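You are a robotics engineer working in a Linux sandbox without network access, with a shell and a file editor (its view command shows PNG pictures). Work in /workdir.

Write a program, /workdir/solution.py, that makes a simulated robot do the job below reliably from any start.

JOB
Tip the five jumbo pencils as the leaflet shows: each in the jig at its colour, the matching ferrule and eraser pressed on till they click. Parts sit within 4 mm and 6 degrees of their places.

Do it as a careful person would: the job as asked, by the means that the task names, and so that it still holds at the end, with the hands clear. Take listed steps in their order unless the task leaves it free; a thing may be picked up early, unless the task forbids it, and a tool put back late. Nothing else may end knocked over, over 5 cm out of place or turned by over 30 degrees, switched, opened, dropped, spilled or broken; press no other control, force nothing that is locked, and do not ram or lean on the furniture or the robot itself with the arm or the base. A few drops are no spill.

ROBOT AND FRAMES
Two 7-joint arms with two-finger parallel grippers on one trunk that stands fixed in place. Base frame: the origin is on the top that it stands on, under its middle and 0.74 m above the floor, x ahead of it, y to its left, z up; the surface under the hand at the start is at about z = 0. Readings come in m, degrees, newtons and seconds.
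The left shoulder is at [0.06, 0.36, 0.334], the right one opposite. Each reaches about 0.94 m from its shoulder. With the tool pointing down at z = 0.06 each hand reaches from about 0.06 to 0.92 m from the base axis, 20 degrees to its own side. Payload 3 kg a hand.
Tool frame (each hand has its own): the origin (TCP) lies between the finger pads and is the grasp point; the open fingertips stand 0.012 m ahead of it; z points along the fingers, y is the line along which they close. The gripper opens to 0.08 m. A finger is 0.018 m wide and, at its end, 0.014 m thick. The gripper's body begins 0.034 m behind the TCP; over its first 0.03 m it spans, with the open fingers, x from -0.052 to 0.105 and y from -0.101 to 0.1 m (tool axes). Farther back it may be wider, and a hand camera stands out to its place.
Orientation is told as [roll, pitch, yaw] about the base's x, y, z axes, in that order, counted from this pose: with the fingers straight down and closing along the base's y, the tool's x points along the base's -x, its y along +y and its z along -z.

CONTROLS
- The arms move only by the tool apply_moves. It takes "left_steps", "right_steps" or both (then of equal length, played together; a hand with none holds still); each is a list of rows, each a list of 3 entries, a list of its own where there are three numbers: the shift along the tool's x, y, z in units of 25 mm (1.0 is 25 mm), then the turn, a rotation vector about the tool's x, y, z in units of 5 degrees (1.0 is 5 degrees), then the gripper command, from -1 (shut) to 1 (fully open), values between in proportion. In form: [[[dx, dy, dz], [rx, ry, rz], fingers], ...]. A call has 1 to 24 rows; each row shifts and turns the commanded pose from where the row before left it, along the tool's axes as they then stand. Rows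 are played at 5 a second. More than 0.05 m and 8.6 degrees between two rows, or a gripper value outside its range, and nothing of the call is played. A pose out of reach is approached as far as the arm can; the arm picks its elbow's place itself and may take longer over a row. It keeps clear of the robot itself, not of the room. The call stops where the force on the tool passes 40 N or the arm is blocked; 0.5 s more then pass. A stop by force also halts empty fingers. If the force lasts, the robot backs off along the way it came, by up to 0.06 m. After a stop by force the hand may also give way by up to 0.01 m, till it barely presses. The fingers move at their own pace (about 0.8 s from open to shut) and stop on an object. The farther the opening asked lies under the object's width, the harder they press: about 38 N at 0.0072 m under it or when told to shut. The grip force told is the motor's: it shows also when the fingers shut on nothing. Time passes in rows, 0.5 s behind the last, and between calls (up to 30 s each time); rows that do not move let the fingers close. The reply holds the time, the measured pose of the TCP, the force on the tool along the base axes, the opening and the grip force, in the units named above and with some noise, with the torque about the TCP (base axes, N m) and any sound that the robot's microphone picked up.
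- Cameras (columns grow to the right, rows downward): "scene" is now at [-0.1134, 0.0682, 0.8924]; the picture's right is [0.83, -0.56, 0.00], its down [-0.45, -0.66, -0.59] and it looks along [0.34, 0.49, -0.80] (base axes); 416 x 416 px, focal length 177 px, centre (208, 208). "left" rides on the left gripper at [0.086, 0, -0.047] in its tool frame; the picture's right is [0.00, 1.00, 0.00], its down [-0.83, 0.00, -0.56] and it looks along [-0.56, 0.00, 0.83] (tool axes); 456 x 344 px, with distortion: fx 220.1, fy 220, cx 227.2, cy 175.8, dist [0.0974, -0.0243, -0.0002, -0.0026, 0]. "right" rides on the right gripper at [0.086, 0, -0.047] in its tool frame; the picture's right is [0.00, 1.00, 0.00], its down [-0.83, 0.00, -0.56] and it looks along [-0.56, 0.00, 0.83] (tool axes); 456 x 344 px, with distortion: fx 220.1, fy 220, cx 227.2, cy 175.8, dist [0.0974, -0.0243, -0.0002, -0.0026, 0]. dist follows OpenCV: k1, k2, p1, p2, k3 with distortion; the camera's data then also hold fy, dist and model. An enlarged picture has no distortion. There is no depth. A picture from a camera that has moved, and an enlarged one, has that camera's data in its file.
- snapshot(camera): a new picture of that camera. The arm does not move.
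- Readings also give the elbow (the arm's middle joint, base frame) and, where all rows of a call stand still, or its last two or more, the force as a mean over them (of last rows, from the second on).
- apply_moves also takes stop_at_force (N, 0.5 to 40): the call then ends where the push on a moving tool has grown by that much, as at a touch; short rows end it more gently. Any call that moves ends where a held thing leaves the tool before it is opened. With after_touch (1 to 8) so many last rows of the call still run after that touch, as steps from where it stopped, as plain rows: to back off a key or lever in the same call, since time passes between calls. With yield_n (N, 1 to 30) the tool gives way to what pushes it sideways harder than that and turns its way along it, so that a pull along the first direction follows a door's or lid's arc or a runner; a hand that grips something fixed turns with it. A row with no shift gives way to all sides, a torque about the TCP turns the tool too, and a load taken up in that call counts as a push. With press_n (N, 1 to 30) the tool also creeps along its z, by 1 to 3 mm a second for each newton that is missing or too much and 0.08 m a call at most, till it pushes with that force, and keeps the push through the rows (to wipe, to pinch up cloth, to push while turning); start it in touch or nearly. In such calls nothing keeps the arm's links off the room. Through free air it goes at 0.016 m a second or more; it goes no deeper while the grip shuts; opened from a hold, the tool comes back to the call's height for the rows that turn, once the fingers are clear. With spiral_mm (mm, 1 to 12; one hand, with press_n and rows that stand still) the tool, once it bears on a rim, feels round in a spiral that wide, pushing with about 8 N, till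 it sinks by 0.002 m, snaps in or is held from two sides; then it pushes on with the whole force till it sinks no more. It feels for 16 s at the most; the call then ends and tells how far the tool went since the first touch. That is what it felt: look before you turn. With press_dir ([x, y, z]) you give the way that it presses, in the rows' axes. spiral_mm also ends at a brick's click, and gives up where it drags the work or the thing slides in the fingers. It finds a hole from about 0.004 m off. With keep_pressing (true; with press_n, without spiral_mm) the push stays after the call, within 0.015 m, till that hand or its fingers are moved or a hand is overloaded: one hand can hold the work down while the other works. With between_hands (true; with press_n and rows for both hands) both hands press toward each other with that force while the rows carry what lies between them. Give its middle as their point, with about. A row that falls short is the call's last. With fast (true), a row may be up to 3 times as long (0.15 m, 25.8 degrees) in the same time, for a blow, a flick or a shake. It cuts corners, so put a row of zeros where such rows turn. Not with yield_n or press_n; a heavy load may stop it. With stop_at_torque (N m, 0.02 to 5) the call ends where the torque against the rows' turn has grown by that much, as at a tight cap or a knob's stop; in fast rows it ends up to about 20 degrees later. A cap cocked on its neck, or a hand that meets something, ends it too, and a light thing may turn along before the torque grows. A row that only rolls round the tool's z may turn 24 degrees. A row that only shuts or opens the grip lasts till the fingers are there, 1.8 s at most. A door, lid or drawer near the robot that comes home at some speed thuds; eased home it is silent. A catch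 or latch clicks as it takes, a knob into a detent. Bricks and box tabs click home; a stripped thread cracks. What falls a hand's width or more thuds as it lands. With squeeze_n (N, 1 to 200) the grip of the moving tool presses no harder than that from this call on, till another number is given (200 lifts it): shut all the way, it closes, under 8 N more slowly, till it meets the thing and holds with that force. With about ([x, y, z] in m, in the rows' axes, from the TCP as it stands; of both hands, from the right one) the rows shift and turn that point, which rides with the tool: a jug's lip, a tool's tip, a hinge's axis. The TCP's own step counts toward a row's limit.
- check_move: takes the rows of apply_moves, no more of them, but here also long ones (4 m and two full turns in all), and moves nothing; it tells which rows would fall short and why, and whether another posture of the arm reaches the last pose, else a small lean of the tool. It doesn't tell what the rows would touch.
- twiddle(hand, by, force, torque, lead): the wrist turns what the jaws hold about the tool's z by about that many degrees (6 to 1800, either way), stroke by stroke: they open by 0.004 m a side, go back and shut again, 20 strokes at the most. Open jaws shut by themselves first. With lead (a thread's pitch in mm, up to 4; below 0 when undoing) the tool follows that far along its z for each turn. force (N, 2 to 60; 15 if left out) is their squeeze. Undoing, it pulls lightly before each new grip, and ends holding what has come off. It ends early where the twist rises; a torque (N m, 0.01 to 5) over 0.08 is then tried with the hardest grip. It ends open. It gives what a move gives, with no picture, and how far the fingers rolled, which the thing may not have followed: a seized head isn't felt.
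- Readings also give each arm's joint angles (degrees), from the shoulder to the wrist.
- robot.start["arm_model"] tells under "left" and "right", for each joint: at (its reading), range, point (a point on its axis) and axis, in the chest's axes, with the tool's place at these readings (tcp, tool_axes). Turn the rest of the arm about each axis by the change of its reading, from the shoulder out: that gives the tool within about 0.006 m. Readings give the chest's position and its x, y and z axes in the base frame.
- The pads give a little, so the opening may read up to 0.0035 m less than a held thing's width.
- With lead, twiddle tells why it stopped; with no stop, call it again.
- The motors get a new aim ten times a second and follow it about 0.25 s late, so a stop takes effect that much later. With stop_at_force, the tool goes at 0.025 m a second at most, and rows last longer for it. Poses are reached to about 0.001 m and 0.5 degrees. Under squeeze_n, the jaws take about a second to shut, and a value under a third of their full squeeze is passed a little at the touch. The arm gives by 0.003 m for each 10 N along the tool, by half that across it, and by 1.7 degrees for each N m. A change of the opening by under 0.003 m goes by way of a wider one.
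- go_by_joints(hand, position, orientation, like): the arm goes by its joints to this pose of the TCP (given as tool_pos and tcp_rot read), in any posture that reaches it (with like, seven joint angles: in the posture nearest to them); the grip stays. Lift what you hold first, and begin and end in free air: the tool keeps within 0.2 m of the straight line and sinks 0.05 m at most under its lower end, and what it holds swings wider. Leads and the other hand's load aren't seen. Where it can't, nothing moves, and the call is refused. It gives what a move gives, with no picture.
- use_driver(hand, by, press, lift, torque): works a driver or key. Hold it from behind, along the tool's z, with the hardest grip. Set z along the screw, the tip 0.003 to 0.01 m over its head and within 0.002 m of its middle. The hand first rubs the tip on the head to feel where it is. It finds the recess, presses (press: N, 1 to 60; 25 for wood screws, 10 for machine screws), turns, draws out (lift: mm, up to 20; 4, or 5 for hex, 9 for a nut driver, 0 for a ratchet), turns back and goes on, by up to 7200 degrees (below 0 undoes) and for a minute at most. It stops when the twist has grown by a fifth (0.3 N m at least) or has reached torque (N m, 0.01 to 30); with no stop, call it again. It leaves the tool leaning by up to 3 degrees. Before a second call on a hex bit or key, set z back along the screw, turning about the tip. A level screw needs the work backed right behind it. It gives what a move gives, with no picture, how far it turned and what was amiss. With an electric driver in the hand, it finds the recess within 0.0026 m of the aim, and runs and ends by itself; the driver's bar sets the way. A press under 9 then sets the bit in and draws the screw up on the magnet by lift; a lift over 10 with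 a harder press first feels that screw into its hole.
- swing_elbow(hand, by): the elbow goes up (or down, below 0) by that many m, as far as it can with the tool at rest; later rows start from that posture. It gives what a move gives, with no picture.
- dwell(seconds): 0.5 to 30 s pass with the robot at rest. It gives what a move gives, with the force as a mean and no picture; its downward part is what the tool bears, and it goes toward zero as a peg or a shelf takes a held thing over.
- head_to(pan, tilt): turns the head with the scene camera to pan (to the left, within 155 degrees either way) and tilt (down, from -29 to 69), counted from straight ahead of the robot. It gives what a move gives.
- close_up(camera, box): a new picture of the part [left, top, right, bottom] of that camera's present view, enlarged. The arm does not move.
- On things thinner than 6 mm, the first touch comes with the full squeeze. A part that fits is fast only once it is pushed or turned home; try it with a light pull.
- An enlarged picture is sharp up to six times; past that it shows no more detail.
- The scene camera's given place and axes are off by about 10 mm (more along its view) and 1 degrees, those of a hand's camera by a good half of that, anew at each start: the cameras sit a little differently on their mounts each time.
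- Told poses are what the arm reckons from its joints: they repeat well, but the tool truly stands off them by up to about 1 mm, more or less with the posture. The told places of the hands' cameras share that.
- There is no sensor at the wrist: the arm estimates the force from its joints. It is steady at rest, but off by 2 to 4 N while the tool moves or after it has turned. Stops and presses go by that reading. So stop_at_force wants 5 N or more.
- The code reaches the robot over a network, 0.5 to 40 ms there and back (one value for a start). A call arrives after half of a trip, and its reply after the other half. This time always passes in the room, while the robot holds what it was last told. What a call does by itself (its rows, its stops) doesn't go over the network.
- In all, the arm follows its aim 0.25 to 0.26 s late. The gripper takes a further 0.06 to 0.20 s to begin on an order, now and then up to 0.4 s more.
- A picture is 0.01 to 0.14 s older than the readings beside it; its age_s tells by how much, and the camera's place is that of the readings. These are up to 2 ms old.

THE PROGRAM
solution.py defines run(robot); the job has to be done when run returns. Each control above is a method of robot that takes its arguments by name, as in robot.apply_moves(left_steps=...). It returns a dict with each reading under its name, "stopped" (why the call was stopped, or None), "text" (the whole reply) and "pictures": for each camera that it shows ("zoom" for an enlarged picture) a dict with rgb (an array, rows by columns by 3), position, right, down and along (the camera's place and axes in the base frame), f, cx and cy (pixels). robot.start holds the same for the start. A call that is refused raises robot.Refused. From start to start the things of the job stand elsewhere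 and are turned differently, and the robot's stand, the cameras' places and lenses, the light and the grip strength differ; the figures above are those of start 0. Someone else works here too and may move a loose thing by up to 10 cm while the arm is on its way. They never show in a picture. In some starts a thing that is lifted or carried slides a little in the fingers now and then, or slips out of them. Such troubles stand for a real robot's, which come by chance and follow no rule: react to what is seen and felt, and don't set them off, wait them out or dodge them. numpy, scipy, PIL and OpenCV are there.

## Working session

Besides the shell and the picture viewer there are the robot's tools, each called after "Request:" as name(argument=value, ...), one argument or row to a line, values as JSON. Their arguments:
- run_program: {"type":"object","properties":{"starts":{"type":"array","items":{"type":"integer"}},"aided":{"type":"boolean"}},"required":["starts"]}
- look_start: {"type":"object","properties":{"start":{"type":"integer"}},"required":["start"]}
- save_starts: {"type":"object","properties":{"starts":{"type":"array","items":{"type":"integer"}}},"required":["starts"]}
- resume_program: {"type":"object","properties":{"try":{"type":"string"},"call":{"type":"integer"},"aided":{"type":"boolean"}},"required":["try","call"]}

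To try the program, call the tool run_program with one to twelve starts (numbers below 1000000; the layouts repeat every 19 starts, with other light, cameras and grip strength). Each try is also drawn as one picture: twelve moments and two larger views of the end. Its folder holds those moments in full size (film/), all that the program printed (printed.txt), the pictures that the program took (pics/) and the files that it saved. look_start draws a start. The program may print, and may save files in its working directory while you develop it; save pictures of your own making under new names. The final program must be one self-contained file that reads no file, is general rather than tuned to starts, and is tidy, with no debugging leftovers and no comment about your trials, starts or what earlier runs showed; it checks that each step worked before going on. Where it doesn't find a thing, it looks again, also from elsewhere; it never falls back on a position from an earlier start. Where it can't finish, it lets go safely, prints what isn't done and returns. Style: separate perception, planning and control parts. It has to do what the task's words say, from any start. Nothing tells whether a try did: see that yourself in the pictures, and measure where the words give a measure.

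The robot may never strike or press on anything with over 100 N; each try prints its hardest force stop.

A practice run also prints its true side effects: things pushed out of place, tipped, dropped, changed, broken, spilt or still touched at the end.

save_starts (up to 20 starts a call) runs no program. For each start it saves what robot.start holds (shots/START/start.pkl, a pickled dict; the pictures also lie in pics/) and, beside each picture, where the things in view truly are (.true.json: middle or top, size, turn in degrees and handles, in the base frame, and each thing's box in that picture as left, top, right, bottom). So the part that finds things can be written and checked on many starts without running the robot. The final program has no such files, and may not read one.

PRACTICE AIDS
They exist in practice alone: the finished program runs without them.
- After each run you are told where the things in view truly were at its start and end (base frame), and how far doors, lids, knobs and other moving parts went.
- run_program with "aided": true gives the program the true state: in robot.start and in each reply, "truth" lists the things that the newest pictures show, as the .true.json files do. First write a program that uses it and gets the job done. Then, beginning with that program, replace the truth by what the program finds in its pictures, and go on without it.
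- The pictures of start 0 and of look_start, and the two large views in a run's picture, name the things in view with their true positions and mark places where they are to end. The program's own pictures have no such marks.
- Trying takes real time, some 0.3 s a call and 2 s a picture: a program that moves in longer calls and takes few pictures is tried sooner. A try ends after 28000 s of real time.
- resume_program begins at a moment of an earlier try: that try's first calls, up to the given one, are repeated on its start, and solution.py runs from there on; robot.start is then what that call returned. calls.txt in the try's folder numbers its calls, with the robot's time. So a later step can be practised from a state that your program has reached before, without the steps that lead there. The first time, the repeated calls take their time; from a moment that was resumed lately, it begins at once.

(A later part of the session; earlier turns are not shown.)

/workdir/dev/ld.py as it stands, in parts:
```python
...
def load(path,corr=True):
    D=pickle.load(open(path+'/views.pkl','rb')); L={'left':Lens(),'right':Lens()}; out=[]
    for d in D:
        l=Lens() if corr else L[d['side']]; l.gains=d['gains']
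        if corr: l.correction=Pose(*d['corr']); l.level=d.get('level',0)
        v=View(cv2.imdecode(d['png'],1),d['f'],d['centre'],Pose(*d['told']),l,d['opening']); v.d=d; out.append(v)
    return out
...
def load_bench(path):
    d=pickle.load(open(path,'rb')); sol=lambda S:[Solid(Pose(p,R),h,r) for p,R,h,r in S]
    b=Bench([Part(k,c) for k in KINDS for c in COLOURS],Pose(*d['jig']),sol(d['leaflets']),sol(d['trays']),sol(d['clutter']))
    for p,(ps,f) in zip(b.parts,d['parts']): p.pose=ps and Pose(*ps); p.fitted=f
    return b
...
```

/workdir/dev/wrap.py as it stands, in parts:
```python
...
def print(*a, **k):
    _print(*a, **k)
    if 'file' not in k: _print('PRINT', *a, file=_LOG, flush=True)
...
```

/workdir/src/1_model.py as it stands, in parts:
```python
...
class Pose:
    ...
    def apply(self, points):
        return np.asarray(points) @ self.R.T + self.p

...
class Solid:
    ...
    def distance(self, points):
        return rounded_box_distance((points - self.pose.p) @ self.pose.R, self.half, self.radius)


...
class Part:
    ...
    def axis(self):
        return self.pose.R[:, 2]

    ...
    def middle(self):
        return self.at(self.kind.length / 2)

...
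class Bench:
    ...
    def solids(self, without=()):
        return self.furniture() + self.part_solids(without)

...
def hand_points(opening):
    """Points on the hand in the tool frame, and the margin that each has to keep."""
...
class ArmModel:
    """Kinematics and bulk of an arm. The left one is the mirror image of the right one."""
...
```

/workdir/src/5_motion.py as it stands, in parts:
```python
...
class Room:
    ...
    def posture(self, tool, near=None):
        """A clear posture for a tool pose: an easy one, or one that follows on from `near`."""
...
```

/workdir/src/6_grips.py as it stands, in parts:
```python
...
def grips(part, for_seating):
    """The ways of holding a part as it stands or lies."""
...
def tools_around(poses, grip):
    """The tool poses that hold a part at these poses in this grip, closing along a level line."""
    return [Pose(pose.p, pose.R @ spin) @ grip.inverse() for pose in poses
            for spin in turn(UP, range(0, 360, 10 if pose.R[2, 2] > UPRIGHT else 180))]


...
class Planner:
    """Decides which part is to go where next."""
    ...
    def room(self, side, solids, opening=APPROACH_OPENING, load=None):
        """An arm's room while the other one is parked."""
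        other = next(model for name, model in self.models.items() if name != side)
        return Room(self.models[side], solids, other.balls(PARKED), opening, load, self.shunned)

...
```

Request:
run_program(
  starts=[38,39,40,46,51,43],
  aided=true,
)

```text
start 38: the program ran to its end; ended at 2737 s after 3892 calls; force stops 0; side effects: none; picture: runs/021_start38/film.png
truly, at the start (base frame, m): jumbo pencil middle [0.213, 0.697, 0.077], turned -83.0 degrees; jumbo pencil middle [0.088, 0.681, 0.077], turned -58.0 degrees; jumbo pencil middle [0.255, 0.702, 0.077], turned -33.0 degrees; jumbo pencil middle [0.13, 0.686, 0.077], turned -8.0 degrees; jumbo pencil middle [0.171, 0.692, 0.077], turned 17.0 degrees; ferrule middle [0.376, 0.428, 0.009], turned -179.0 degrees; eraser plug middle [0.225, 0.453, 0.011], turned 116.0 degrees; leaflet middle [0.609, -0.12, 0.133], turned -90.0 degrees; jumbo pencil block middle [0.171, 0.692, 0.016], turned -83.0 degrees; cutter board middle [0.27, 0.05, 0.012], turned -90.0 degrees; bell housing middle [0.4, -0.27, 0.034], turned -90.0 degrees; tip board middle [0.305, 0.245, 0.006], turned -90.0 degrees
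truly, at the end (base frame, m): jumbo pencil middle [0.306, 0.566, 0.075], turned -52.0 degrees; jumbo pencil middle [0.305, 0.518, 0.075], turned -158.0 degrees; jumbo pencil middle [0.305, 0.47, 0.075], turned -20.0 degrees; jumbo pencil middle [0.305, 0.423, 0.075], turned -37.0 degrees; jumbo pencil middle [0.305, 0.374, 0.075], turned -12.0 degrees; ferrule middle [0.305, 0.518, 0.145], turned -140.0 degrees; eraser plug middle [0.4, 0.53, 0.005], turned 120.0 degrees
Setback: the green eraser slipped out
Setback: the blue pencil is not where it was
Setback: the blue pencil is not where it was
Setback: there is no way to grip the purple ferrule
Setback: there is no way to grip the purple ferrule
Setback: there is no way to grip the purple ferrule
Setback: there is no way to grip the purple ferrule
Setback: there is no way to grip the purple ferrule
Setback: there is no way to grip the purple ferrule
Setback: the left arm refused: it found no way there; nothing moved
Setback: the left arm refused: it found no way there; nothing moved
Setback: the left arm refused: it found no way there; nothing moved
Setback: the left arm refused: it found no way there; nothing moved
Setback: there is no way to grip the green eraser
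Setback: there is no way to grip the purple ferrule
Setback: there is no way to grip the purple ferrule
Setback: there is no way to grip the purple ferrule
Setback: there is no way to grip the purple ferrule
Setback: there is no way to grip the purple ferrule
Setback: there is no way to grip the purple ferrule
Setback: there is no way to grip the green eraser
Setback: there is no way to grip the green eraser
Setback: there is no way to grip the green eraser
Setback: there is no way to grip the green eraser
Setback: there is no way to grip the green eraser
Setback: there is no way to grip the green eraser
Not fitted, or not seen in place: purple ferrule, green eraser, purple eraser

start 39: the program ran to its end; ended at 1625 s after 2262 calls; force stops 0; side effects: none; picture: runs/021_start39/film.png
truly, at the start (base frame, m): jumbo pencil middle [0.379, 0.249, 0.077], turned -81.0 degrees; jumbo pencil middle [0.255, 0.23, 0.077], turned -56.0 degrees; jumbo pencil middle [0.421, 0.256, 0.077], turned -31.0 degrees; jumbo pencil middle [0.296, 0.236, 0.077], turned -6.0 degrees; jumbo pencil middle [0.338, 0.243, 0.077], turned 19.0 degrees; eraser plug middle [0.441, -0.241, 0.011], turned 57.0 degrees; leaflet middle [0.61, 0.077, 0.133], turned -88.0 degrees; tip board middle [0.305, -0.205, 0.006], turned -90.0 degrees; rusty cutter middle [0.39, -0.43, 0.021], turned -90.0 degrees; new cutter middle [0.27, -0.37, 0.033], turned -90.0 degrees; jumbo pencil block middle [0.338, 0.243, 0.016], turned -81.0 degrees; leaflet middle [0.609, -0.57, 0.133], turned -90.0 degrees; cutter board middle [0.27, -0.4, 0.012], turned -90.0 degrees; new cutter middle [0.27, -0.43, 0.033], turned -90.0 degrees
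truly, at the end (base frame, m): jumbo pencil middle [0.306, 0.116, 0.075], turned -40.0 degrees; jumbo pencil middle [0.305, 0.068, 0.075], turned -118.0 degrees; jumbo pencil middle [0.305, 0.02, 0.075], turned -150.0 degrees; jumbo pencil middle [0.304, -0.028, 0.075], turned -137.0 degrees; jumbo pencil middle [0.305, -0.076, 0.075], turned 89.0 degrees; new cutter middle [0.27, -0.43, 0.033], turned -90.0 degrees
Setback: the left arm stopped: stopped in row 8 (left hand): the held thing left the tool; the commanded pose is now the measured one
Setback: the blue ferrule is not where it was
Trying again: the blue ferrule did not go home
Setback: there is no way to grip the yellow eraser
Setback: there is no way to grip the yellow eraser
Setback: there is no way to grip the yellow eraser
Setback: there is no way to grip the yellow eraser
Setback: there is no way to grip the yellow eraser
Setback: there is no way to grip the yellow eraser
Setback: there is no way to grip the yellow eraser
Setback: there is no way to grip the yellow eraser
Setback: there is no way to grip the yellow eraser
Setback: there is no way to grip the yellow eraser
Setback: there is no way to grip the yellow eraser
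Not fitted, or not seen in place: yellow eraser

start 40: the program ran to its end; ended at 2678 s after 3534 calls; force stops 0; side effects: none; picture: runs/021_start40/film.png
truly, at the start (base frame, m): jumbo pencil middle [0.309, 0.202, 0.077], turned -120.0 degrees; jumbo pencil middle [0.2, 0.265, 0.077], turned -95.0 degrees; jumbo pencil middle [0.345, 0.181, 0.077], turned -70.0 degrees; jumbo pencil middle [0.236, 0.244, 0.077], turned -45.0 degrees; jumbo pencil middle [0.273, 0.223, 0.077], turned -20.0 degrees; leaflet middle [0.541, 0.097, 0.133], turned -94.0 degrees; jumbo pencil block middle [0.273, 0.223, 0.016], turned -120.0 degrees; tip board middle [0.255, -0.205, 0.006], turned -90.0 degrees
truly, at the end (base frame, m): jumbo pencil middle [0.254, 0.02, 0.075], turned 10.0 degrees
ed: it found no way there; nothing moved
Trying again: the right arm refused: it found no way there; nothing moved
Trying again: the right arm refused: it found no way there; nothing moved
Setback: the right arm refused: it found no way there; nothing moved
Trying again: the right arm refused: it found no way there; nothing moved
Trying again: the right arm refused: it found no way there; nothing moved
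Setback: the right arm refused: it found no way there; nothing moved
Trying again: the right arm refused: it found no way there; nothing moved
Trying again: the right arm refused: it found no way there; nothing moved
Setback: the right arm refused: it found no way there; nothing moved
Trying again: the right arm refused: it found no way there; nothing moved
Trying again: the right arm refused: it found no way there; nothing moved
Setback: the right arm refused: it found no way there; nothing moved
Trying again: the right arm refused: it found no way there; nothing moved
Trying again: the right arm refused: it found no way there; nothing moved
Setback: the right arm refused: it found no way there; nothing moved
Trying again: the right arm refused: it found no way there; nothing moved
Trying again: the right arm refused: it found no way there; nothing moved
Setback: the right arm refused: it found no way there; nothing moved
Trying again: the right arm refused: it found no way there; nothing moved
Trying again: no free way for the arm
Trying again: no free way for the arm
Setback: the red eraser is not where it was
Setback: there is no way to grip the red eraser
Setback: there is no way to grip the red eraser
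Setback: there is no way to grip the red eraser
Setback: there is no way to grip the red eraser
Setback: there is no way to grip the red eraser
Setback: the green ferrule slipped out
Setback: there is no way to grip the green ferrule
Setback: there is no way to grip the green ferrule
Setback: there is no way to grip the green ferrule
Setback: there is no way to grip the green ferrule
Setback: there is no way to grip the green ferrule
Setback: the red eraser slipped out
Setback: the right arm stopped: stopped (right hand): the held thing left the tool; the commanded pose is now the measured one
Setback: there is no way to grip the red eraser
Setback: there is no way to grip the red eraser
Setback: there is no way to grip the red eraser
Setback: there is no way to grip the red eraser
Not fitted, or not seen in place: green ferrule, red eraser, green eraser

start 46: the program ran to its end; ended at 987 s after 867 calls; force stops 0; side effects: none; picture: runs/021_start46/film.png
truly, at the start (base frame, m): jumbo pencil middle [0.345, 0.154, 0.077], turned -64.0 degrees; jumbo pencil middle [0.232, 0.098, 0.077], turned -39.0 degrees; jumbo pencil middle [0.27, 0.117, 0.077], turned 11.0 degrees; jumbo pencil middle [0.307, 0.135, 0.077], turned 36.0 degrees; eraser plug middle [0.448, -0.16, 0.011], turned -25.0 degrees; ferrule middle [0.476, -0.209, 0.009], turned 151.0 degrees; ferrule middle [0.378, -0.351, 0.017], turned -95.0 degrees; eraser plug middle [0.519, -0.428, 0.011], turned -164.0 degrees; ferrule middle [0.42, -0.355, 0.017], turned -95.0 degrees; tip board middle [0.376, -0.373, 0.006], turned -95.0 degrees; rusty cutter middle [0.39, -0.52, 0.021], turned -90.0 degrees; leaflet middle [0.605, -0.13, 0.133], turned -89.0 degrees;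 rusty cutter middle [0.39, -0.58, 0.021], turned -90.0 degrees; cutter board middle [0.27, -0.55, 0.012], turned -90.0 degrees; new cutter middle [0.27, -0.58, 0.033], turned -90.0 degrees; jumbo pencil block middle [0.307, 0.135, 0.016], turned -64.0 degrees
truly, at the end (base frame, m): jumbo pencil middle [0.305, -0.034, 0.075], turned 108.0 degrees; jumbo pencil middle [0.304, -0.082, 0.075], turned 120.0 degrees; jumbo pencil middle [0.305, -0.13, 0.075], turned -59.0 degrees; jumbo pencil middle [0.305, -0.225, 0.075], turned 146.0 degrees; new cutter middle [0.27, -0.58, 0.033], turned -90.0 degrees; new cutter middle [0.27, -0.52, 0.033], turned -90.0 degrees; rusty cutter middle [0.39, -0.58, 0.021], turned -90.0 degrees; rusty cutter middle [0.39, -0.52, 0.021], turned -90.0 degrees
Trying again: the left arm refused: it found no way there; nothing moved
All five pencils stand in the jig with their ferrules and erasers clicked on.

start 51: the program ran to its end; ended at 3564 s after 5052 calls; force stops 0; side effects: none; picture: runs/021_start51/film.png
truly, at the start (base frame, m): jumbo pencil middle [0.255, 0.26, 0.077], turned -60.0 degrees; jumbo pencil middle [0.145, 0.197, 0.077], turned -35.0 degrees; jumbo pencil middle [0.291, 0.281, 0.077], turned -10.0 degrees; jumbo pencil middle [0.182, 0.218, 0.077], turned 15.0 degrees; jumbo pencil middle [0.218, 0.239, 0.077], turned 40.0 degrees; eraser plug middle [0.462, -0.129, 0.011], turned -49.0 degrees; leaflet middle [0.506, 0.144, 0.133], turned -84.0 degrees; tip board middle [0.305, -0.205, 0.006], turned -90.0 degrees; jumbo pencil block middle [0.218, 0.239, 0.016], turned -60.0 degrees
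truly, at the end (base frame, m): jumbo pencil middle [0.304, 0.116, 0.075], turned -60.0 degrees; jumbo pencil middle [0.305, 0.068, 0.075], turned 70.0 degrees; jumbo pencil middle [0.304, -0.028, 0.075], turned -5.0 degrees; eraser plug middle [0.403, -0.096, 0.005], turned -119.0 degrees; new cutter middle [0.27, -0.43, 0.033], turned -90.0 degrees
Setback: the right arm does not reach down
Setback: the right arm does not reach down
Setback: the right arm refused: it found no way there; nothing moved
Setback: the right arm does not reach down
Setback: the right arm refused: it found no way there; nothing moved
Setback: the right arm does not reach down
Trying again: the green ferrule did not go home
Trying again: the green ferrule did not go home
Setback: there is no way to grip the green ferrule
Setback: there is no way to grip the green ferrule
Setback: there is no way to grip the green ferrule
Setback: there is no way to grip the green ferrule
Setback: there is no way to grip the green ferrule
Setback: there is no way to grip the green ferrule
Setback: the red eraser is not where it was
Setback: there is no way to grip the red eraser
Setback: there is no way to grip the red eraser
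Setback: there is no way to grip the red eraser
Setback: there is no way to grip the red eraser
Setback: there is no way to grip the red eraser
Setback: the left arm stopped: stopped (left hand): the held thing left the tool; the commanded pose is now the measured one
Setback: there is no way to grip the green ferrule
Setback: there is no way to grip the yellow ferrule
Setback: there is no way to grip the green ferrule
Setback: there is no way to grip the yellow ferrule
Setback: there is no way to grip the green ferrule
Setback: there is no way to grip the yellow ferrule
Setback: there is no way to grip the green ferrule
Setback: there is no way to grip the yellow ferrule
Setback: there is no way to grip the green ferrule
Setback: there is no way to grip the yellow ferrule
Setback: there is no way to grip the green ferrule
Setback: there is no way to grip the red eraser
Setback: there is no way to grip the red eraser
Setback: there is no way to grip the red eraser
Setback: there is no way to grip the red eraser
Setback: there is no way to grip the red eraser
Setback: there is no way to grip the red eraser
Not fitted, or not seen in place: yellow ferrule, green ferrule, red eraser, yellow eraser, green eraser

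start 43: the program ran to its end; ended at 3980 s after 5342 calls; force stops 0; side effects: none; picture: runs/021_start43/film.png
truly, at the start (base frame, m): jumbo pencil middle [0.201, 0.196, 0.077], turned -43.0 degrees; eraser plug middle [0.409, -0.051, 0.011], turned 4.0 degrees; leaflet middle [0.584, 0.057, 0.133], turned -89.0 degrees; jumbo pencil block middle [0.279, 0.227, 0.016], turned -68.0 degrees; tip board middle [0.298, -0.291, 0.006], turned -71.0 degrees; leaflet middle [0.609, -0.62, 0.133], turned -90.0 degrees
truly, at the end (base frame, m): eraser plug middle [0.305, 0.066, 0.156], turned 76.0 degrees; new cutter middle [0.27, -0.48, 0.033], turned -90.0 degrees; new cutter middle [0.27, -0.42, 0.033], turned -90.0 degrees
Setback: the red ferrule is not where it was
Setback: there is no way to grip the green ferrule
Setback: there is no way to grip the green ferrule
Setback: there is no way to grip the green ferrule
Setback: there is no way to grip the green ferrule
Setback: there is no way to grip the green ferrule
Setback: there is no way to grip the green ferrule
Trying again: the yellow eraser did not go home
Setback: there is no way to grip the red eraser
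Setback: there is no way to grip the yellow eraser
Setback: there is no way to grip the red eraser
Setback: there is no way to grip the yellow eraser
Setback: there is no way to grip the red eraser
Setback: there is no way to grip the yellow eraser
Setback: there is no way to grip the red eraser
Setback: there is no way to grip the yellow eraser
Setback: there is no way to grip the red eraser
Setback: there is no way to grip the yellow eraser
Setback: there is no way to grip the red eraser
Setback: there is no way to grip the yellow eraser
Setback: there is no way to grip the green ferrule
Setback: there is no way to grip the green ferrule
Setback: there is no way to grip the green ferrule
Setback: there is no way to grip the green ferrule
Setback: there is no way to grip the green ferrule
Setback: there is no way to grip the green ferrule
Setback: there is no way to grip the red eraser
Setback: there is no way to grip the yellow eraser
Setback: there is no way to grip the red eraser
Setback: there is no way to grip the yellow eraser
Setback: there is no way to grip the red eraser
Setback: there is no way to grip the yellow eraser
Setback: there is no way to grip the red eraser
Setback: there is no way to grip the yellow eraser
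Setback: there is no way to grip the red eraser
Setback: there is no way to grip the yellow eraser
Setback: there is no way to grip the red eraser
Setback: there is no way to grip the yellow eraser
Not fitted, or not seen in place: green ferrule, red eraser, yellow eraser, green eraser
```

```bash
cd /workdir; cat > dev/ev.py <<'EOF'
import sys,re
for r in sys.argv[1:]:
    out=[]; n=0; last=None
    for i,l in enumerate(open('runs/%s/o.txt'%r),1):
        m=re.match(r'\s+#(\d+)',l)
        if m: n=m.group(1)
        t=None
        if l.startswith('PLAN'):
            w=l.split(); t='%s%s:%s%s%s'%(w[1][0],w[2][0],w[3][0].upper(),w[5],'' if w[7]=='None' else '>aside')
        elif l.startswith('PRINT'): t='{L%d %s}'%(i,re.sub('the |Setback: |arm |; nothing moved','',l[6:].strip())[:42])
        elif l.startswith('END'): t=l.strip()
        if t:
            k=re.sub(r'L\d+ ','',t)
            if 'no way to grip' in k and any(k[1:] in o for o in out[-3:]): continue
            out.append(t)
    print(r,' '.join(out[:70]),out[-1] if len(out)>70 else '')
EOF
python dev/ev.py 021_start{38,39,43,46,51}; python dev/ev.py 021_start40 | cut -c1-900
```

```text
021_start38 ge:L6.3>aside {L114 green eraser slipped out} rp:L1.7 yp:L3.1 gp:L2.6 bp:L3.2 {L246 blue pencil is not where it was} pp:L2.2 bp:L3.5 {L318 blue pencil is not where it was} bp:L3.6 rf:L5.8 yf:L4.9 gf:L6.3 bf:L6.5 pf:R6.7 {L570 there is no way to grip purple ferrule} ye:L6.8 be:L5.4 re:L8.2 ge:L10.9>aside {L875 left refused: it found no way there} ge:L14.1>aside {L946 left refused: it found no way there} ge:L15.9>aside {L1027 left refused: it found no way there} ge:L18.2>aside {L1107 left refused: it found no way there} {L1160 there is no way to grip green eraser} {L1191 there is no way to grip purple ferrule} {L1522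 Not fitted, or not seen in place: purple f} END real 4900 cpu 998 sim 2736.6 
021_start39 ye:L3.1>aside {L123 left stopped: stopped in row 8 (left hand)} rp:R1.2 yp:R0.8 gp:L0.6 bp:R0.8 pp:R1.0 rf:L6.4 yf:L2.1 gf:R2.4 bf:L3.1 {L444 blue ferrule is not where it was} pf:L5.2 bf:L1.9 {L550 Trying again: blue ferrule did not go home} re:R1.9 ge:L3.0 be:R1.7 pe:L2.5 {L730 there is no way to grip yellow eraser} {L1096 Not fitted, or not seen in place: yellow e} END real 2639 cpu 409 sim 1625.0 
021_start43 gf:L3.4>aside pf:L5.6>aside rp:R1.1 yp:R1.8 gp:R0.7 bp:R1.3 pp:R1.2 rf:L3.0 {L331 red ferrule is not where it was} yf:L1.6 gf:R7.6 bf:L3.4 pf:L2.3 rf:R6.0 {L568 there is no way to grip green ferrule} re:R4.5 ye:L1.8 {L873 Trying again: yellow eraser did not go hom} be:L5.8 pe:R5.6 {L972 there is no way to grip red eraser} {L1009 there is no way to grip yellow eraser} {L1427 there is no way to grip green ferrule} {L2117 Not fitted, or not seen in place: green fe} END real 6829 cpu 1526 sim 3979.6 
021_start46 pf:R4.0>aside rp:R0.8 yp:R1.2 gp:L0.5 bp:L2.0 pp:L1.2 rf:L2.6 yf:R2.9 gf:R6.1 bf:L3.7 pf:L3.1 re:L1.7 ye:L3.8 {L550 Trying again: left refused: it found no wa} ge:R4.4 be:L3.5 pe:R9.3 {L735 All five pencils stand in jig with their f} END real 1268 cpu 137 sim 986.8 
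021_start51 gf:L3.9>aside rp:R1.6 yp:R2.8 {L173 right does not reach down} gp:R0.7 bp:R5.0 pp:R1.6 yp:R4.4 {L302 right does not reach down} yp:R4.5 {L341 right refused: it found no way there} yp:R5.1 {L382 right does not reach down} yp:R6.1 {L423 right refused: it found no way there} yp:R6.4 {L464 right does not reach down} rf:R6.3 gf:L6.3 {L574 Trying again: green ferrule did not go hom} {L592 Trying again: green ferrule did not go hom} bf:L2.5 pf:L2.5 {L690 there is no way to grip green ferrule} re:R2.7 {L896 red eraser is not where it was} be:L2.3 pe:L2.7 yf:L1.2>aside {L1036 there is no way to grip red eraser} yp:L4.2>aside yp:R1.5 yf:L2.4 {L1293 left stopped: stopped (left hand): held th} yf:R7.5 {L1363 there is no way to grip green ferrule} {L1397 there is no way to grip yellow ferrule} {L1727 there is no way to grip red eraser} {L1932 Not fitted, or not seen in place: yellow f} END real 6273 cpu 1383 sim 3564.3 
021_start40 re:L0.8>aside pe:R1.4>aside rp:R1.2 yp:R5.3 gp:R0.5 {L253 Trying again: right stopped: stopped in ro} {L265 Trying again: right stopped: stopped in ro} {L276 Trying again: right stopped: stopped in ro} {L285 right stopped: stopped in row 5 (right han} {L302 green pencil is not where it was} pp:R0.9 bp:R0.6 gp:R6.6>aside {L414 no free way for arm} gp:R2.8>aside gp:R8.6 {L520 Trying again: right refused: it found no w} {L524 Trying again: right refused: it found no w} {L528 Trying again: right refused: it found no w} {L532 right refused: it found no way there} {L538 Trying again: right refused: it found no w} {L542 Trying again: right refused: it found no w} {L546 right refused: it found no way there} {L551 Trying again: right refused: it found no w} {L555 Trying again: right refused: it found no w} {L559 right refused: it found no way there} {L564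 Trying again: right refused: 
```

```bash
cd /workdir && cat > dev/l.sh <<'EOF'
#!/bin/sh
# l.sh RUN from to [width]
sed -n "$2,$3p" runs/$1/o.txt | sed 's/| guess err/|g/; s/, /,/g; s/stop_at_force/saf/; s/^ *//' | if [ -z "$Q" ]; then sed 's/ q \[[^]]*\]//'; else cat; fi | cut -c1-${4:-175}
EOF
chmod +x dev/l.sh; dev/l.sh 021_start38 98 113; echo; dev/l.sh 021_start39 100 122; echo;  dev/l.sh 021_start40 228 266 230
```

```text
fit v9 n1 green eraser  match 0.99 moved [0.3,0.1,0.3] err [-0.5,-0.2,-1.1] tilt 0.0/0 |g [-0.9,-0.3,-1.0] tilt 0.0/0
fit v9 n1 green eraser  match 0.99 moved [0.3,0.1,0.3] err [-0.5,-0.2,-1.1] tilt 0.0/0 |g [-0.9,-0.3,-1.0] tilt 0.0/0
#228 ap l 185.5 [0.2253,0.4559,0.056] [-0.3,38.1,79.7] F [6.2,1.3,-1.0] 0.026   
#229 ap l 186.4 [0.2252,0.4558,0.0561] [-0.3,38.1,79.7] F [6.0,1.2,-0.6] 0.026   
fit v10 n1 green eraser  match 0.99 moved [0.2,-0.0,0.2] err [-0.2,-0.2,-1.1] tilt 0.0/0 |g [-0.5,-0.2,-1.1] tilt 0.0/0
fit v10 n2 green eraser  match 0.99 moved [-0.1,-0.0,0.3] err [-0.4,-0.2,-1.4] tilt 0.0/0 |g [-0.5,-0.2,-1.1] tilt 0.0/0
#231 ap l 187.4 [0.2254,0.4545,0.055] [0.2,37.8,80.1] F [6.0,1.3,-0.3] 0.026   
#232 ap l 190.1 [0.2254,0.4543,0.0263] [0.2,37.8,80.1] F [1.6,0.7,-0.6] 0.026 {'saf': 9}  
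#233 ap l 191.7 [0.2254,0.4543,0.0262] [0.2,37.8,80.1] F [1.2,0.3,-0.6] 0.0097   
#234 ap l 193.6 [0.2254,0.4546,0.0559] [0.2,37.8,80.1] F [-1.9,-0.8,-1.6] 0.0097 {'saf': 20}  
#235 ap l 196.1 [0.281,0.4891,0.2171] [0.0,38.3,80.0] F [-1.3,-0.8,-0.9] 0.0097   
fit v11 n1 green eraser HELD match 0.99 moved [0.1,-0.1,0.2] err [-1.2,0.0,-1.7] tilt 0.6/0 |g [-1.4,0.1,-1.6] tilt 0.4/0
> set_down left cpu 91
#237 go l 197.8 [0.4006,0.5932,0.2177] [0.1,37.6,80.1] F [-1.9,-1.0,0.8] 0.0099 {'dq': 7.1}  
#238 ap l 198.5 [0.4006,0.593,0.2174] [0.2,37.5,80.2] F [-2.1,-0.8,1.3] 0.0   ['heard: thud']
!! MISHAP in set_down the green eraser slipped out

#234 ap l 141.0 [0.28,-0.0027,0.3017] [0.0,20.2,90.0] F [1.4,0.6,3.4] 0.08   
#236 go l 142.9 [0.4053,0.2483,0.4124] [-11.0,5.8,59.7] F [0.4,0.3,2.0] 0.08 {'dq': 1.7}  
#237 go l 144.8 [0.2988,0.5618,0.4572] [-0.2,0.2,39.8] F [1.3,-0.7,2.5] 0.08 {'dq': 0.4}  
#238 ap l 145.5 [0.2991,0.5614,0.4572] [0.0,0.2,39.9] F [0.9,-0.9,2.1] 0.08   
BENCH rp [0.379,0.25,0.076]; yp [0.255,0.231,0.076]; gp [0.421,0.256,0.077]; bp [0.296,0.237,0.076]; pp [0.337,0.243,0.077]; rf [0.263,-0.183,0.015]; yf [0.382,-0.124,0.008]; 
PLAN yellow eraser left cost 3.1 place [0.3895,0.0003,0.0055] cpu 23.3
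> pick left yellow eraser cpu 69
#239 ap l 177.4 [0.2991,0.5613,0.4571] [0.0,0.2,39.9] F [0.8,0.6,0.9] 0.0262   
#240 go l 180.0 [0.5118,0.2806,0.3522] [7.8,3.4,-24.8] F [0.2,0.6,0.9] 0.0262 {'dq': 0.4}  
#241 go l 181.7 [0.3081,-0.1419,0.1994] [-0.1,0.4,-93.4] F [1.1,0.9,0.3] 0.0262 {'dq': 0.5}  
#242 ap l 183.2 [0.309,-0.1423,0.1988] [-0.1,0.0,-93.4] F [-0.2,0.3,0.5] 0.0262   
fit v9 n1 yellow eraser  match 0.88 moved [-0.5,0.1,0.6] err [0.5,0.2,-0.4] tilt 89.1/90 |g [1.0,0.1,0.2] tilt 88.9/90
fit v9 n1 yellow eraser  match 0.88 moved [-0.5,0.1,0.6] err [0.5,0.2,-0.4] tilt 89.1/90 |g [1.0,0.1,0.2] tilt 88.9/90
#245 ap l 185.5 [0.3085,-0.1432,0.0433] [0.0,0.0,-93.5] F [0.6,1.9,1.3] 0.0262   
#246 ap l 186.4 [0.3085,-0.1432,0.0434] [0.0,0.0,-93.5] F [1.0,1.8,1.3] 0.0262   
fit v10 n1 yellow eraser  match 0.74 moved [-0.0,0.1,-0.3] err [0.5,0.3,-0.1] tilt 89.1/90 |g [0.5,0.2,-0.4] tilt 89.1/90
fit v10 n2 yellow eraser  match 0.82 moved [0.1,0.0,-0.3] err [0.5,0.2,-0.1] tilt 89.5/90 |g [0.5,0.2,-0.4] tilt 89.1/90
#248 ap l 187.4 [0.3075,-0.1431,0.0435] [0.0,0.0,-93.5] F [1.8,0.3,1.2] 0.0262   
#249 ap l 190.3 [0.3073,-0.1433,0.0124] [0.0,0.0,-93.5] F [-1.9,0.2,-0.6] 0.0262 {'saf': 9}  
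#250 ap l 191.8 [0.3072,-0.1433,0.0124] [0.0,0.0,-93.5] F [-1.5,-0.1,-1.2] 0.0098   
#251 ap l 193.7 [0.3081,-0.1424,0.0423] [0.0,0.0,-93.5] F [1.2,0.4,-1.0] 0.0098 {'saf': 20}  
#252 ap l 195.7 [0.3073,-0.1436,0.1619] [0.1,-0.3,-93.6] F [1.4,0.3,-0.4] 0.0  stopped in row 8 (left hand): the held thing left the tool; the commanded pose is now the measur
!! MISHAP in pick the left arm stopped: stopped in row 8 (left hand): the held thing left the tool; the commanded pose is now the measured one

#344 go r 372.3 [0.2701,0.1459,0.3179] [8.5,-8.4,42.7] F [-0.4,-1.2,1.3] 0.0259 {'dq': 1.1}  
#345 go r 374.0 [0.3461,0.1825,0.3096] [0.0,0.0,9.9] F [-0.3,0.8,1.0] 0.0259 {'dq': 3.3}  
#346 ap r 374.7 [0.346,0.1824,0.3098] [0.0,-0.1,10.0] F [-0.4,0.1,0.3] 0.0259   
fit v29 n1 green pencil  match 0.91 moved [-0.2,-0.5,0.1] err [-1.3,0.1,-0.9] tilt 0.4/0 |g [-1.2,0.6,-0.8] tilt 0.5/0
fit v29 n1 green pencil  match 0.91 moved [-0.2,-0.5,0.1] err [-1.3,0.1,-0.9] tilt 0.4/0 |g [-1.2,0.6,-0.8] tilt 0.5/0
#349 ap r 377.2 [0.3451,0.1802,0.1564] [0.0,-0.1,10.1] F [0.4,0.3,1.6] 0.0259   
#350 ap r 378.1 [0.3451,0.1802,0.1564] [0.0,-0.1,10.0] F [0.1,0.2,1.9] 0.0259   
fit v30 n1 green pencil  match 0.87 moved [-0.3,0.2,-0.3] err [-1.5,0.4,-0.6] tilt 0.3/0 |g [-1.3,0.1,-0.9] tilt 0.4/0
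fit v30 n2 green pencil  match 0.88 moved [0.2,0.1,-0.6] err [-0.9,0.4,-0.3] tilt 0.1/0 |g [-1.3,0.1,-0.9] tilt 0.4/0
#352 ap r 379.2 [0.3451,0.1812,0.1563] [0.0,-0.1,10.1] F [-0.4,0.1,0.7] 0.0259   
#353 ap r 381.9 [0.3451,0.1817,0.1277] [0.0,-0.1,10.0] F [0.0,0.4,0.8] 0.0259 {'saf': 9}  
#354 ap r 383.4 [0.3451,0.1817,0.1277] [0.1,0.4,10.0] F [-0.3,1.0,1.2] 0.0128   
#355 ap r 385.4 [0.3453,0.1812,0.1581] [0.1,0.4,10.0] F [0.7,-0.2,-2.8] 0.0135 {'saf': 20}  
#356 ap r 387.7 [0.3449,0.1824,0.3102] [0.1,-0.2,10.1] F [0.9,-0.8,-1.3] 0.0094   
fit v31 n1 green pencil HELD match 0.77 moved [5.2,-0.2,2.0] err [4.2,1.0,24.4] tilt 2.9/1 |g [0.0,1.1,26.4] tilt 0.8/1
> mount right cpu 113
#358 go r 390.7 [0.2554,0.0212,0.313] [-0.2,-3.2,89.9] F [-0.1,-0.8,-2.2] 0.0094 {'dq': 1.4}  
#359 ap r 391.4 [0.2555,0.0213,0.3129] [-0.2,-3.2,89.9] F [-0.3,-0.8,-2.5] 0.0094   
#361 ap r 393.6 [0.2543,0.0202,0.1882] [0.4,-3.1,89.9] F [0.3,-1.6,0.6] 0.0094   
fit v32 n1 green pencil HELD match 0.76 moved [0.5,0.1,1.1] err [5.3,0.3,23.1] tilt 0.1/4 |g [4.9,0.1,24.3] tilt 0.4/4
#363 ap r 394.6 [0.2552,0.0211,0.1891] [-0.1,-3.1,89.9] F [-0.9,-2.9,-1.3] 0.0094   
#364 ap r 396.2 [0.256,0.0213,0.1823] [-0.1,-3.1,89.9] F [0.8,1.4,1.6] 0.0094 {'saf': 9} stopped in row 5 (right hand): the force on the tool changed by as much as was asked; the commanded pose now lies on the row's line,as far al
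!! MISHAP in mount the right arm stopped: stopped in row 5 (right hand): the force on the tool changed by as much as was asked; the commanded pose now lies on the row's line,as far along as the tool got
#365 ap r 398.2 [0.2548,0.0214,0.2121] [-0.1,-3.1,89.9] F [-0.3,-0.2,-1.9] 0.0094 {'saf': 20}  
#366 ap r 400.1 [0.2557,0.0207,0.3134] [-0.1,-3.1,89.9] F [-0.4,-0.9,-2.3] 0.0094   
PRINT Trying again: the right arm stopped: stopped in row 5 (right hand): the force on the tool changed by as much as was asked; the commanded pose now lies on the row's line,as far along as the tool got
> mount right cpu 113
#367 go r 402.8 [0.2566,0.0199,0.3159] [-0.5,-0.3,164.8] F [-1.0,0.1,-0.3] 0.0094 {'dq': 1.0}  
#368 go r 405.4 [0.2551,0.0193,0.3142] [0.1,-2.9,-120.2] F [-0.6,0.9,0.2] 0.0094 {'dq': 1.1}  
#369 ap r 406.1 [0.255,0.0193,0.3142] [0.1,-2.9,-120.2] F [-0.5,0.9,0.0] 0.0094   
#371 ap r 408.3 [0.2534,0.0184,0.1888] [0.1,-3.1,-119.8] F [-0.6,0.2,-0.7] 0.0094   
fit v33 n1 green pencil HELD match 0.69 moved [0.6,0.6,0.7] err [7.1,0.4,22.2] tilt 0.2/3 |g [6.6,-0.2,22.9] tilt 0.1/3
#373 ap r 409.3 [0.2553,0.0187,0.1903] [-0.1,-3.8,-119.8] F [-1.5,-1.3,-0.8] 0.0094   
#374 ap r 410.9 [0.2553,0.0192,0.1822] [-0.1,-3.8,-119.8] F [1.7,0.7,3.1] 0.0094 {'saf': 9} stopped in row 6 (right hand): the force on the tool changed by as much as was asked; the commanded pose now lies on the row's line,as far
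!! MISHAP in mount the right arm stopped: stopped in row 6 (right hand): the force on the tool changed by as much as was asked; the commanded pose now lies on the row's line,as far along as the tool got
#375 ap r 412.9 [0.2543,0.0188,0.2121] [-0.1,-3.8,-119.7] F [-1.1,1.5,-3.8] 0.0094 {'saf': 20}  
#376 ap r 414.8 [0.255,0.0182,0.3145] [-0.2,-2.8,-120.6] F [-0.6,0.7,-2.6] 0.0094   
PRINT Trying again: the right arm stopped: stopped in row 6 (right hand): the force on the tool changed by as much as was asked; the commanded pose now lies on the row's line,as far along as the tool got
> mount right cpu 114
```

```bash
cd /workdir && cat > dev/t9.py <<'EOF'
exec(open('dev/ld.py').read())
st=pickle.load(open(glob.glob('shots/*/start.pkl')[0],'rb'))
M={s:ArmModel(st['arm_model'][s],st['chest position']) for s in('left','right')}
for a in sys.argv[1:]:
    r,n,name=a.split(':'); b=load_bench('runs/%s/bench%s.pkl'%(r,n)); P=Planner(b,M)
    p=next(p for p in b.parts if p.colour[0]+p.kind.name[0]==name)
    print(a,p.middle.round(4),p.axis.round(2))
    names=['mast']*3+['wall']*4+['jig']*2+['leaf']*len(b.leaflets)+['tray']*len(b.trays)+['clutter']*len(b.clutter)+[str(q) for q in b.parts if q.pose is not None and q is not p]
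    S=b.solids([p])
    print('  near:',[(n,round(float(s.distance(p.middle)),3),round(float(s.top),3)) for n,s in zip(names,S) if s.distance(p.middle)<0.06])
    for seat in (True,False):
        o=[]
        for g in grips(p,seat):
            for t in tools_around(p.poses,g)[:4]:
                if t.R[2,2]>0: continue
                pts,mg=hand_points(0.026); W=t.apply(pts); G=[(s.distance(W)-mg).min() for s in S]+[(W[:,2]-mg).min()]; k=int(np.argmin(G))
                o.append('%s %.1f%s'%((names+['floor'])[k],G[k]*1000,''.join(s[0].upper() for s in M if P.room(s,S).posture(t) is not None)))
        print('  ',seat,'; '.join(o))
EOF
for r in 38 39 43 51; do grep -n '^BENCH' runs/021_start$r/o.txt | cut -d: -f1 | tr '\n' ' '; echo; done; python dev/t9.py 021_start38:11:ge 021_start39:5:ye 021_start51:15:re 021_start43:10:re 021_start43:10:ye 021_start43:4:gf 021_start38:6:pf 021_start51:9:gf
```

```text
92 140 272 344 599 626 653 680 707 734 919 1000 1080 1159 1190 1217 1244 1271 1298 1325 1352 1379 1406 1433 1460 1487 1514 
104 156 474 758 791 824 857 890 923 956 989 1022 1055 1088 
101 366 604 642 680 718 756 794 1008 1046 1084 1122 1160 1198 1236 1274 1312 1350 1388 1426 1464 1502 1540 1578 1616 1654 1692 1730 1768 1806 1844 1882 1919 1957 1995 2033 2071 2109 
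99 204 334 373 414 455 496 719 752 785 818 851 884 930 1065 1098 1131 1164 1197 1321 1396 1429 1462 1495 1528 1561 1594 1627 1660 1693 1726 1759 1792 1825 1858 1891 1924 
021_start38:11:ge [0.4003 0.5304 0.0049] [ 0.87  0.5  -0.01]
  near: []
   True leaf -11.9; jig -19.1; leaf -11.9; jig -15.3; leaf -11.7; jig -11.2; leaf -11.9; yellow pencil -6.9; leaf -11.8; jig -20.3; leaf -8.4; yellow pencil -9.4; leaf -5.3; jig -13.2
   False red ferrule -5.4; green pencil -7.8; green pencil -7.8; red ferrule -5.4; floor 1.5L; yellow ferrule -8.6; red ferrule -7.0; green pencil -7.4; green pencil -4.9; red ferrule -10.2; floor 1.5L; yellow pencil -8.5; red ferrule -10.2; green pencil -4.9; green pencil -7.4; red ferrule -7.0; floor 1.5L; red ferrule -10.7
021_start39:5:ye [ 0.3094 -0.1534  0.0054] [-0.99  0.12 -0.01]
  near: [('jig', 0.049, 0.036), ('jig', 0.029, 0.009), ('tray', 0.004, 0.012)]
   True tray -6.3; tray -6.3; purple pencil -5.7; tray -5.4; purple pencil -10.2; tray -5.8; purple pencil -10.3; tray -5.8; purple pencil -10.3; tray -5.8; purple pencil -10.3; tray -5.7; purple pencil -10.3; tray -5.7
   False purple pencil -8.5; purple pencil -8.5; purple pencil -8.5; purple pencil -8.5; purple pencil -8.7; purple pencil -7.9; purple pencil -9.3; purple pencil -10.0; purple pencil -9.3; purple pencil -10.0; purple pencil -10.2; tray -5.4; purple pencil -10.0; purple pencil -9.3; purple pencil -10.0; purple pencil -9.3; purple pencil -10.0; purple pencil -10.2
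021_start51:15:re [ 0.4024 -0.0953  0.0046] [ 0.87 -0.5   0.01]
  near: [('leaf', 0.028, 0.282)]
   True leaf -10.8; jig -16.9; leaf -11.3; jig -15.3; leaf -11.6; purple pencil -9.9; leaf -11.5; leaf -10.4; leaf -11.5; jig -20.3; leaf -11.9; leaf -10.0; leaf -11.9; jig -13.2
   False leaf -12.0; leaf -12.0; leaf -12.0; leaf -12.0; leaf -12.0; leaf -11.9; leaf -11.8; leaf -11.9; leaf -11.8; leaf -11.9; leaf -11.7; leaf -10.9; leaf -11.9; leaf -11.8; leaf -11.9; leaf -11.8; leaf -11.9; leaf -11.7
021_start43:10:re [0.3055 0.0667 0.1557] [-0.  0.  1.]
  near: [('red pencil', 0.012, 0.144), ('yellow pencil', 0.042, 0.144), ('red ferrule', 0.002, 0.153), ('yellow ferrule', 0.041, 0.153), ('yellow eraser', 0.041, 0.167)]
   True red ferrule 4.5LR; red ferrule 4.6LR; red ferrule 4.6LR; red ferrule 4.7LR; red ferrule 5.0LR; red ferrule 5.1LR; red ferrule 5.2LR; red ferrule 5.2LR; red ferrule 5.0LR; red ferrule 5.0LR; red ferrule 5.0LR; red ferrule 5.1LR; red ferrule 5.3LR; red ferrule 5.4LR; red ferrule 5.5LR; red ferrule 5.6LR; red ferrule 5.2LR; red ferrule 5.2LR; red ferrule 5.2LR; red ferrule 5.3LR; red ferrule 5.5LR; red ferrule 5.5LR; red ferrule 5.6LR; red ferrule 5.6LR; red ferrule 6.5LR; red ferrule 6.5LR; red ferrule 6.6LR; red ferrule 6.6LR
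   False red ferrule 4.5LR; red ferrule 4.6LR; red ferrule 4.6LR; red ferrule 4.7LR; red ferrule 5.0LR; red ferrule 5.1LR; red ferrule 5.2LR; red ferrule 5.2LR; red ferrule 5.0LR; red ferrule 5.0LR; red ferrule 5.0LR; red ferrule 5.1LR; red ferrule 5.3LR; red ferrule 5.4LR; red ferrule 5.5LR; red ferrule 5.6LR; red ferrule 5.2LR; red ferrule 5.2LR; red ferrule 5.2LR; red ferrule 5.3LR; red ferrule 5.5LR; red ferrule 5.5LR; red ferrule 5.6LR; red ferrule 5.6LR; red ferrule 6.5LR; red ferrule 6.5LR; red ferrule 6.6LR; red ferrule 6.6LR
021_start43:10:ye [0.3054 0.0185 0.157 ] [-0.  0.  1.]
  near: [('red pencil', 0.042, 0.144), ('yellow pencil', 0.013, 0.144), ('green pencil', 0.042, 0.144), ('red ferrule', 0.039, 0.153), ('yellow ferrule', 0.004, 0.153), ('green ferrule', 0.04, 0.153), ('red eraser', 0.041, 0.166)]
   True yellow ferrule 5.7LR; yellow ferrule 5.6LR; yellow ferrule 5.5LR; yellow ferrule 5.4LR; yellow ferrule 6.1LR; yellow ferrule 6.0LR; yellow ferrule 6.0LR; yellow ferrule 5.9LR; yellow ferrule 6.4LR; yellow ferrule 6.3LR; yellow ferrule 6.2LR; yellow ferrule 6.1LR; yellow ferrule 6.0LR; yellow ferrule 5.9LR; yellow ferrule 5.8LR; yellow ferrule 5.8LR; yellow ferrule 6.6LR; yellow ferrule 6.4LR; yellow ferrule 6.3LR; yellow ferrule 6.1LR; yellow ferrule 6.8LR; yellow ferrule 6.7LR; yellow ferrule 6.6LR; yellow ferrule 6.6LR; yellow ferrule 8.2LR; yellow ferrule 8.1LR; yellow ferrule 8.0LR; yellow ferrule 8.0LR
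   False yellow ferrule 5.7LR; yellow ferrule 5.6LR; yellow ferrule 5.5LR; yellow ferrule 5.4LR; yellow ferrule 6.1LR; yellow ferrule 6.0LR; yellow ferrule 6.0LR; yellow ferrule 5.9LR; yellow ferrule 6.4LR; yellow ferrule 6.3LR; yellow ferrule 6.2LR; yellow ferrule 6.1LR; yellow ferrule 6.0LR; yellow ferrule 5.9LR; yellow ferrule 5.8LR; yellow ferrule 5.8LR; yellow ferrule 6.6LR; yellow ferrule 6.4LR; yellow ferrule 6.3LR; yellow ferrule 6.1LR; yellow ferrule 6.8LR; yellow ferrule 6.7LR; yellow ferrule 6.6LR; yellow ferrule 6.6LR; yellow ferrule 8.2LR; yellow ferrule 8.1LR; yellow ferrule 8.0LR; yellow ferrule 8.0LR
021_start43:4:gf [ 0.3056 -0.0299  0.1441] [-0. -0.  1.]
  near: [('yellow pencil', 0.041, 0.144), ('green pencil', 0.0, 0.144), ('blue pencil', 0.039, 0.144), ('yellow ferrule', 0.039, 0.153), ('blue ferrule', 0.042, 0.154)]
   True green pencil 4.2LR; green pencil 4.1LR; green pencil 4.1LR; green pencil 4.0LR; green pencil 4.3LR; green pencil 4.2LR; green pencil 4.1LR; green pencil 4.1LR; green pencil 4.4LR; green pencil 4.3LR; green pencil 4.2LR; green pencil 4.2LR; green pencil 4.3LR; green pencil 4.2LR; green pencil 4.1LR; green pencil 4.1LR; green pencil 4.2LR; green pencil 4.1LR; green pencil 4.1LR; green pencil 4.0LR; green pencil 4.5LR; green pencil 4.4LR; green pencil 4.3LR; green pencil 4.2LR; green pencil 4.4LR; green pencil 4.3LR; green pencil 4.2LR; green pencil 4.2LR
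   False green pencil 4.2LR; green pencil 4.1LR; green pencil 4.1LR; green pencil 4.0LR; green pencil 4.3LR; green pencil 4.2LR; green pencil 4.1LR; green pencil 4.1LR; green pencil 4.4LR; green pencil 4.3LR; green pencil 4.2LR; green pencil 4.2LR; green pencil 4.3LR; green pencil 4.2LR; green pencil 4.1LR; green pencil 4.1LR; green pencil 4.2LR; green pencil 4.1LR; green pencil 4.1LR; green pencil 4.0LR; green pencil 4.5LR; green pencil 4.4LR; green pencil 4.3LR; green pencil 4.2LR; green pencil 4.4LR; green pencil 4.3LR; green pencil 4.2LR; green pencil 4.2LR
021_start38:6:pf [0.3048 0.375  0.1437] [-0. -0.  1.]
  near: [('blue pencil', 0.04, 0.144), ('purple pencil', -0.0, 0.144), ('blue ferrule', 0.039, 0.154)]
   True purple pencil 4.8R; purple pencil 4.7R; purple pencil 4.7; purple pencil 4.6R; purple pencil 4.9R; purple pencil 4.9R; purple pencil 4.8; purple pencil 4.8; purple pencil 4.8L; purple pencil 4.8L; purple pencil 4.7L; purple pencil 4.7L; purple pencil 4.8L; purple pencil 4.7L; purple pencil 4.7L; purple pencil 4.6L; purple pencil 4.8; purple pencil 4.8; purple pencil 4.7; purple pencil 4.6; purple pencil 4.9L; purple pencil 4.8L; purple pencil 4.8L; purple pencil 4.8L; purple pencil 4.8L; purple pencil 4.8L; purple pencil 4.7L; purple pencil 4.7L
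   False purple pencil 4.8R; purple pencil 4.7R; purple pencil 4.7; purple pencil 4.6R; purple pencil 4.9R; purple pencil 4.9R; purple pencil 4.8; purple pencil 4.8; purple pencil 4.8L; purple pencil 4.8L; purple pencil 4.7L; purple pencil 4.7L; purple pencil 4.8L; purple pencil 4.7L; purple pencil 4.7L; purple pencil 4.6L; purple pencil 4.8; purple pencil 4.8; purple pencil 4.7; purple pencil 4.6; purple pencil 4.9L; purple pencil 4.8L; purple pencil 4.8L; purple pencil 4.8L; purple pencil 4.8L; purple pencil 4.8L; purple pencil 4.7L; purple pencil 4.7L
021_start51:9:gf [0.3039 0.0203 0.1438] [ 0. -0.  1.]
  near: [('green pencil', -0.0, 0.144), ('blue pencil', 0.04, 0.144), ('blue ferrule', 0.039, 0.153)]
   True green pencil 4.8LR; green pencil 4.9LR; green pencil 4.7LR; green pencil 4.6LR; green pencil 5.0LR; green pencil 5.0LR; green pencil 4.9LR; green pencil 4.7LR; green pencil 4.8LR; green pencil 4.9LR; green pencil 4.7LR; green pencil 4.6LR; green pencil 4.8LR; green pencil 4.9LR; green pencil 4.7LR; green pencil 4.6LR; green pencil 4.9LR; green pencil 4.9LR; green pencil 4.8LR; green pencil 4.7LR; green pencil 4.9LR; green pencil 4.9LR; green pencil 4.8LR; green pencil 4.7LR; green pencil 4.9; green pencil 4.9; green pencil 4.8; leaf 2.2LR
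   False green pencil 4.8LR; green pencil 4.9LR; green pencil 4.7LR; green pencil 4.6LR; green pencil 5.0LR; green pencil 5.0LR; green pencil 4.9LR; green pencil 4.7LR; green pencil 4.8LR; green pencil 4.9LR; green pencil 4.7LR; green pencil 4.6LR; green pencil 4.8LR; green pencil 4.9LR; green pencil 4.7LR; green pencil 4.6LR; green pencil 4.9LR; green pencil 4.9LR; green pencil 4.8LR; green pencil 4.7LR; green pencil 4.9LR; green pencil 4.9LR; green pencil 4.8LR; green pencil 4.7LR; green pencil 4.9; green pencil 4.9; green pencil 4.8; leaf 2.2LR
```

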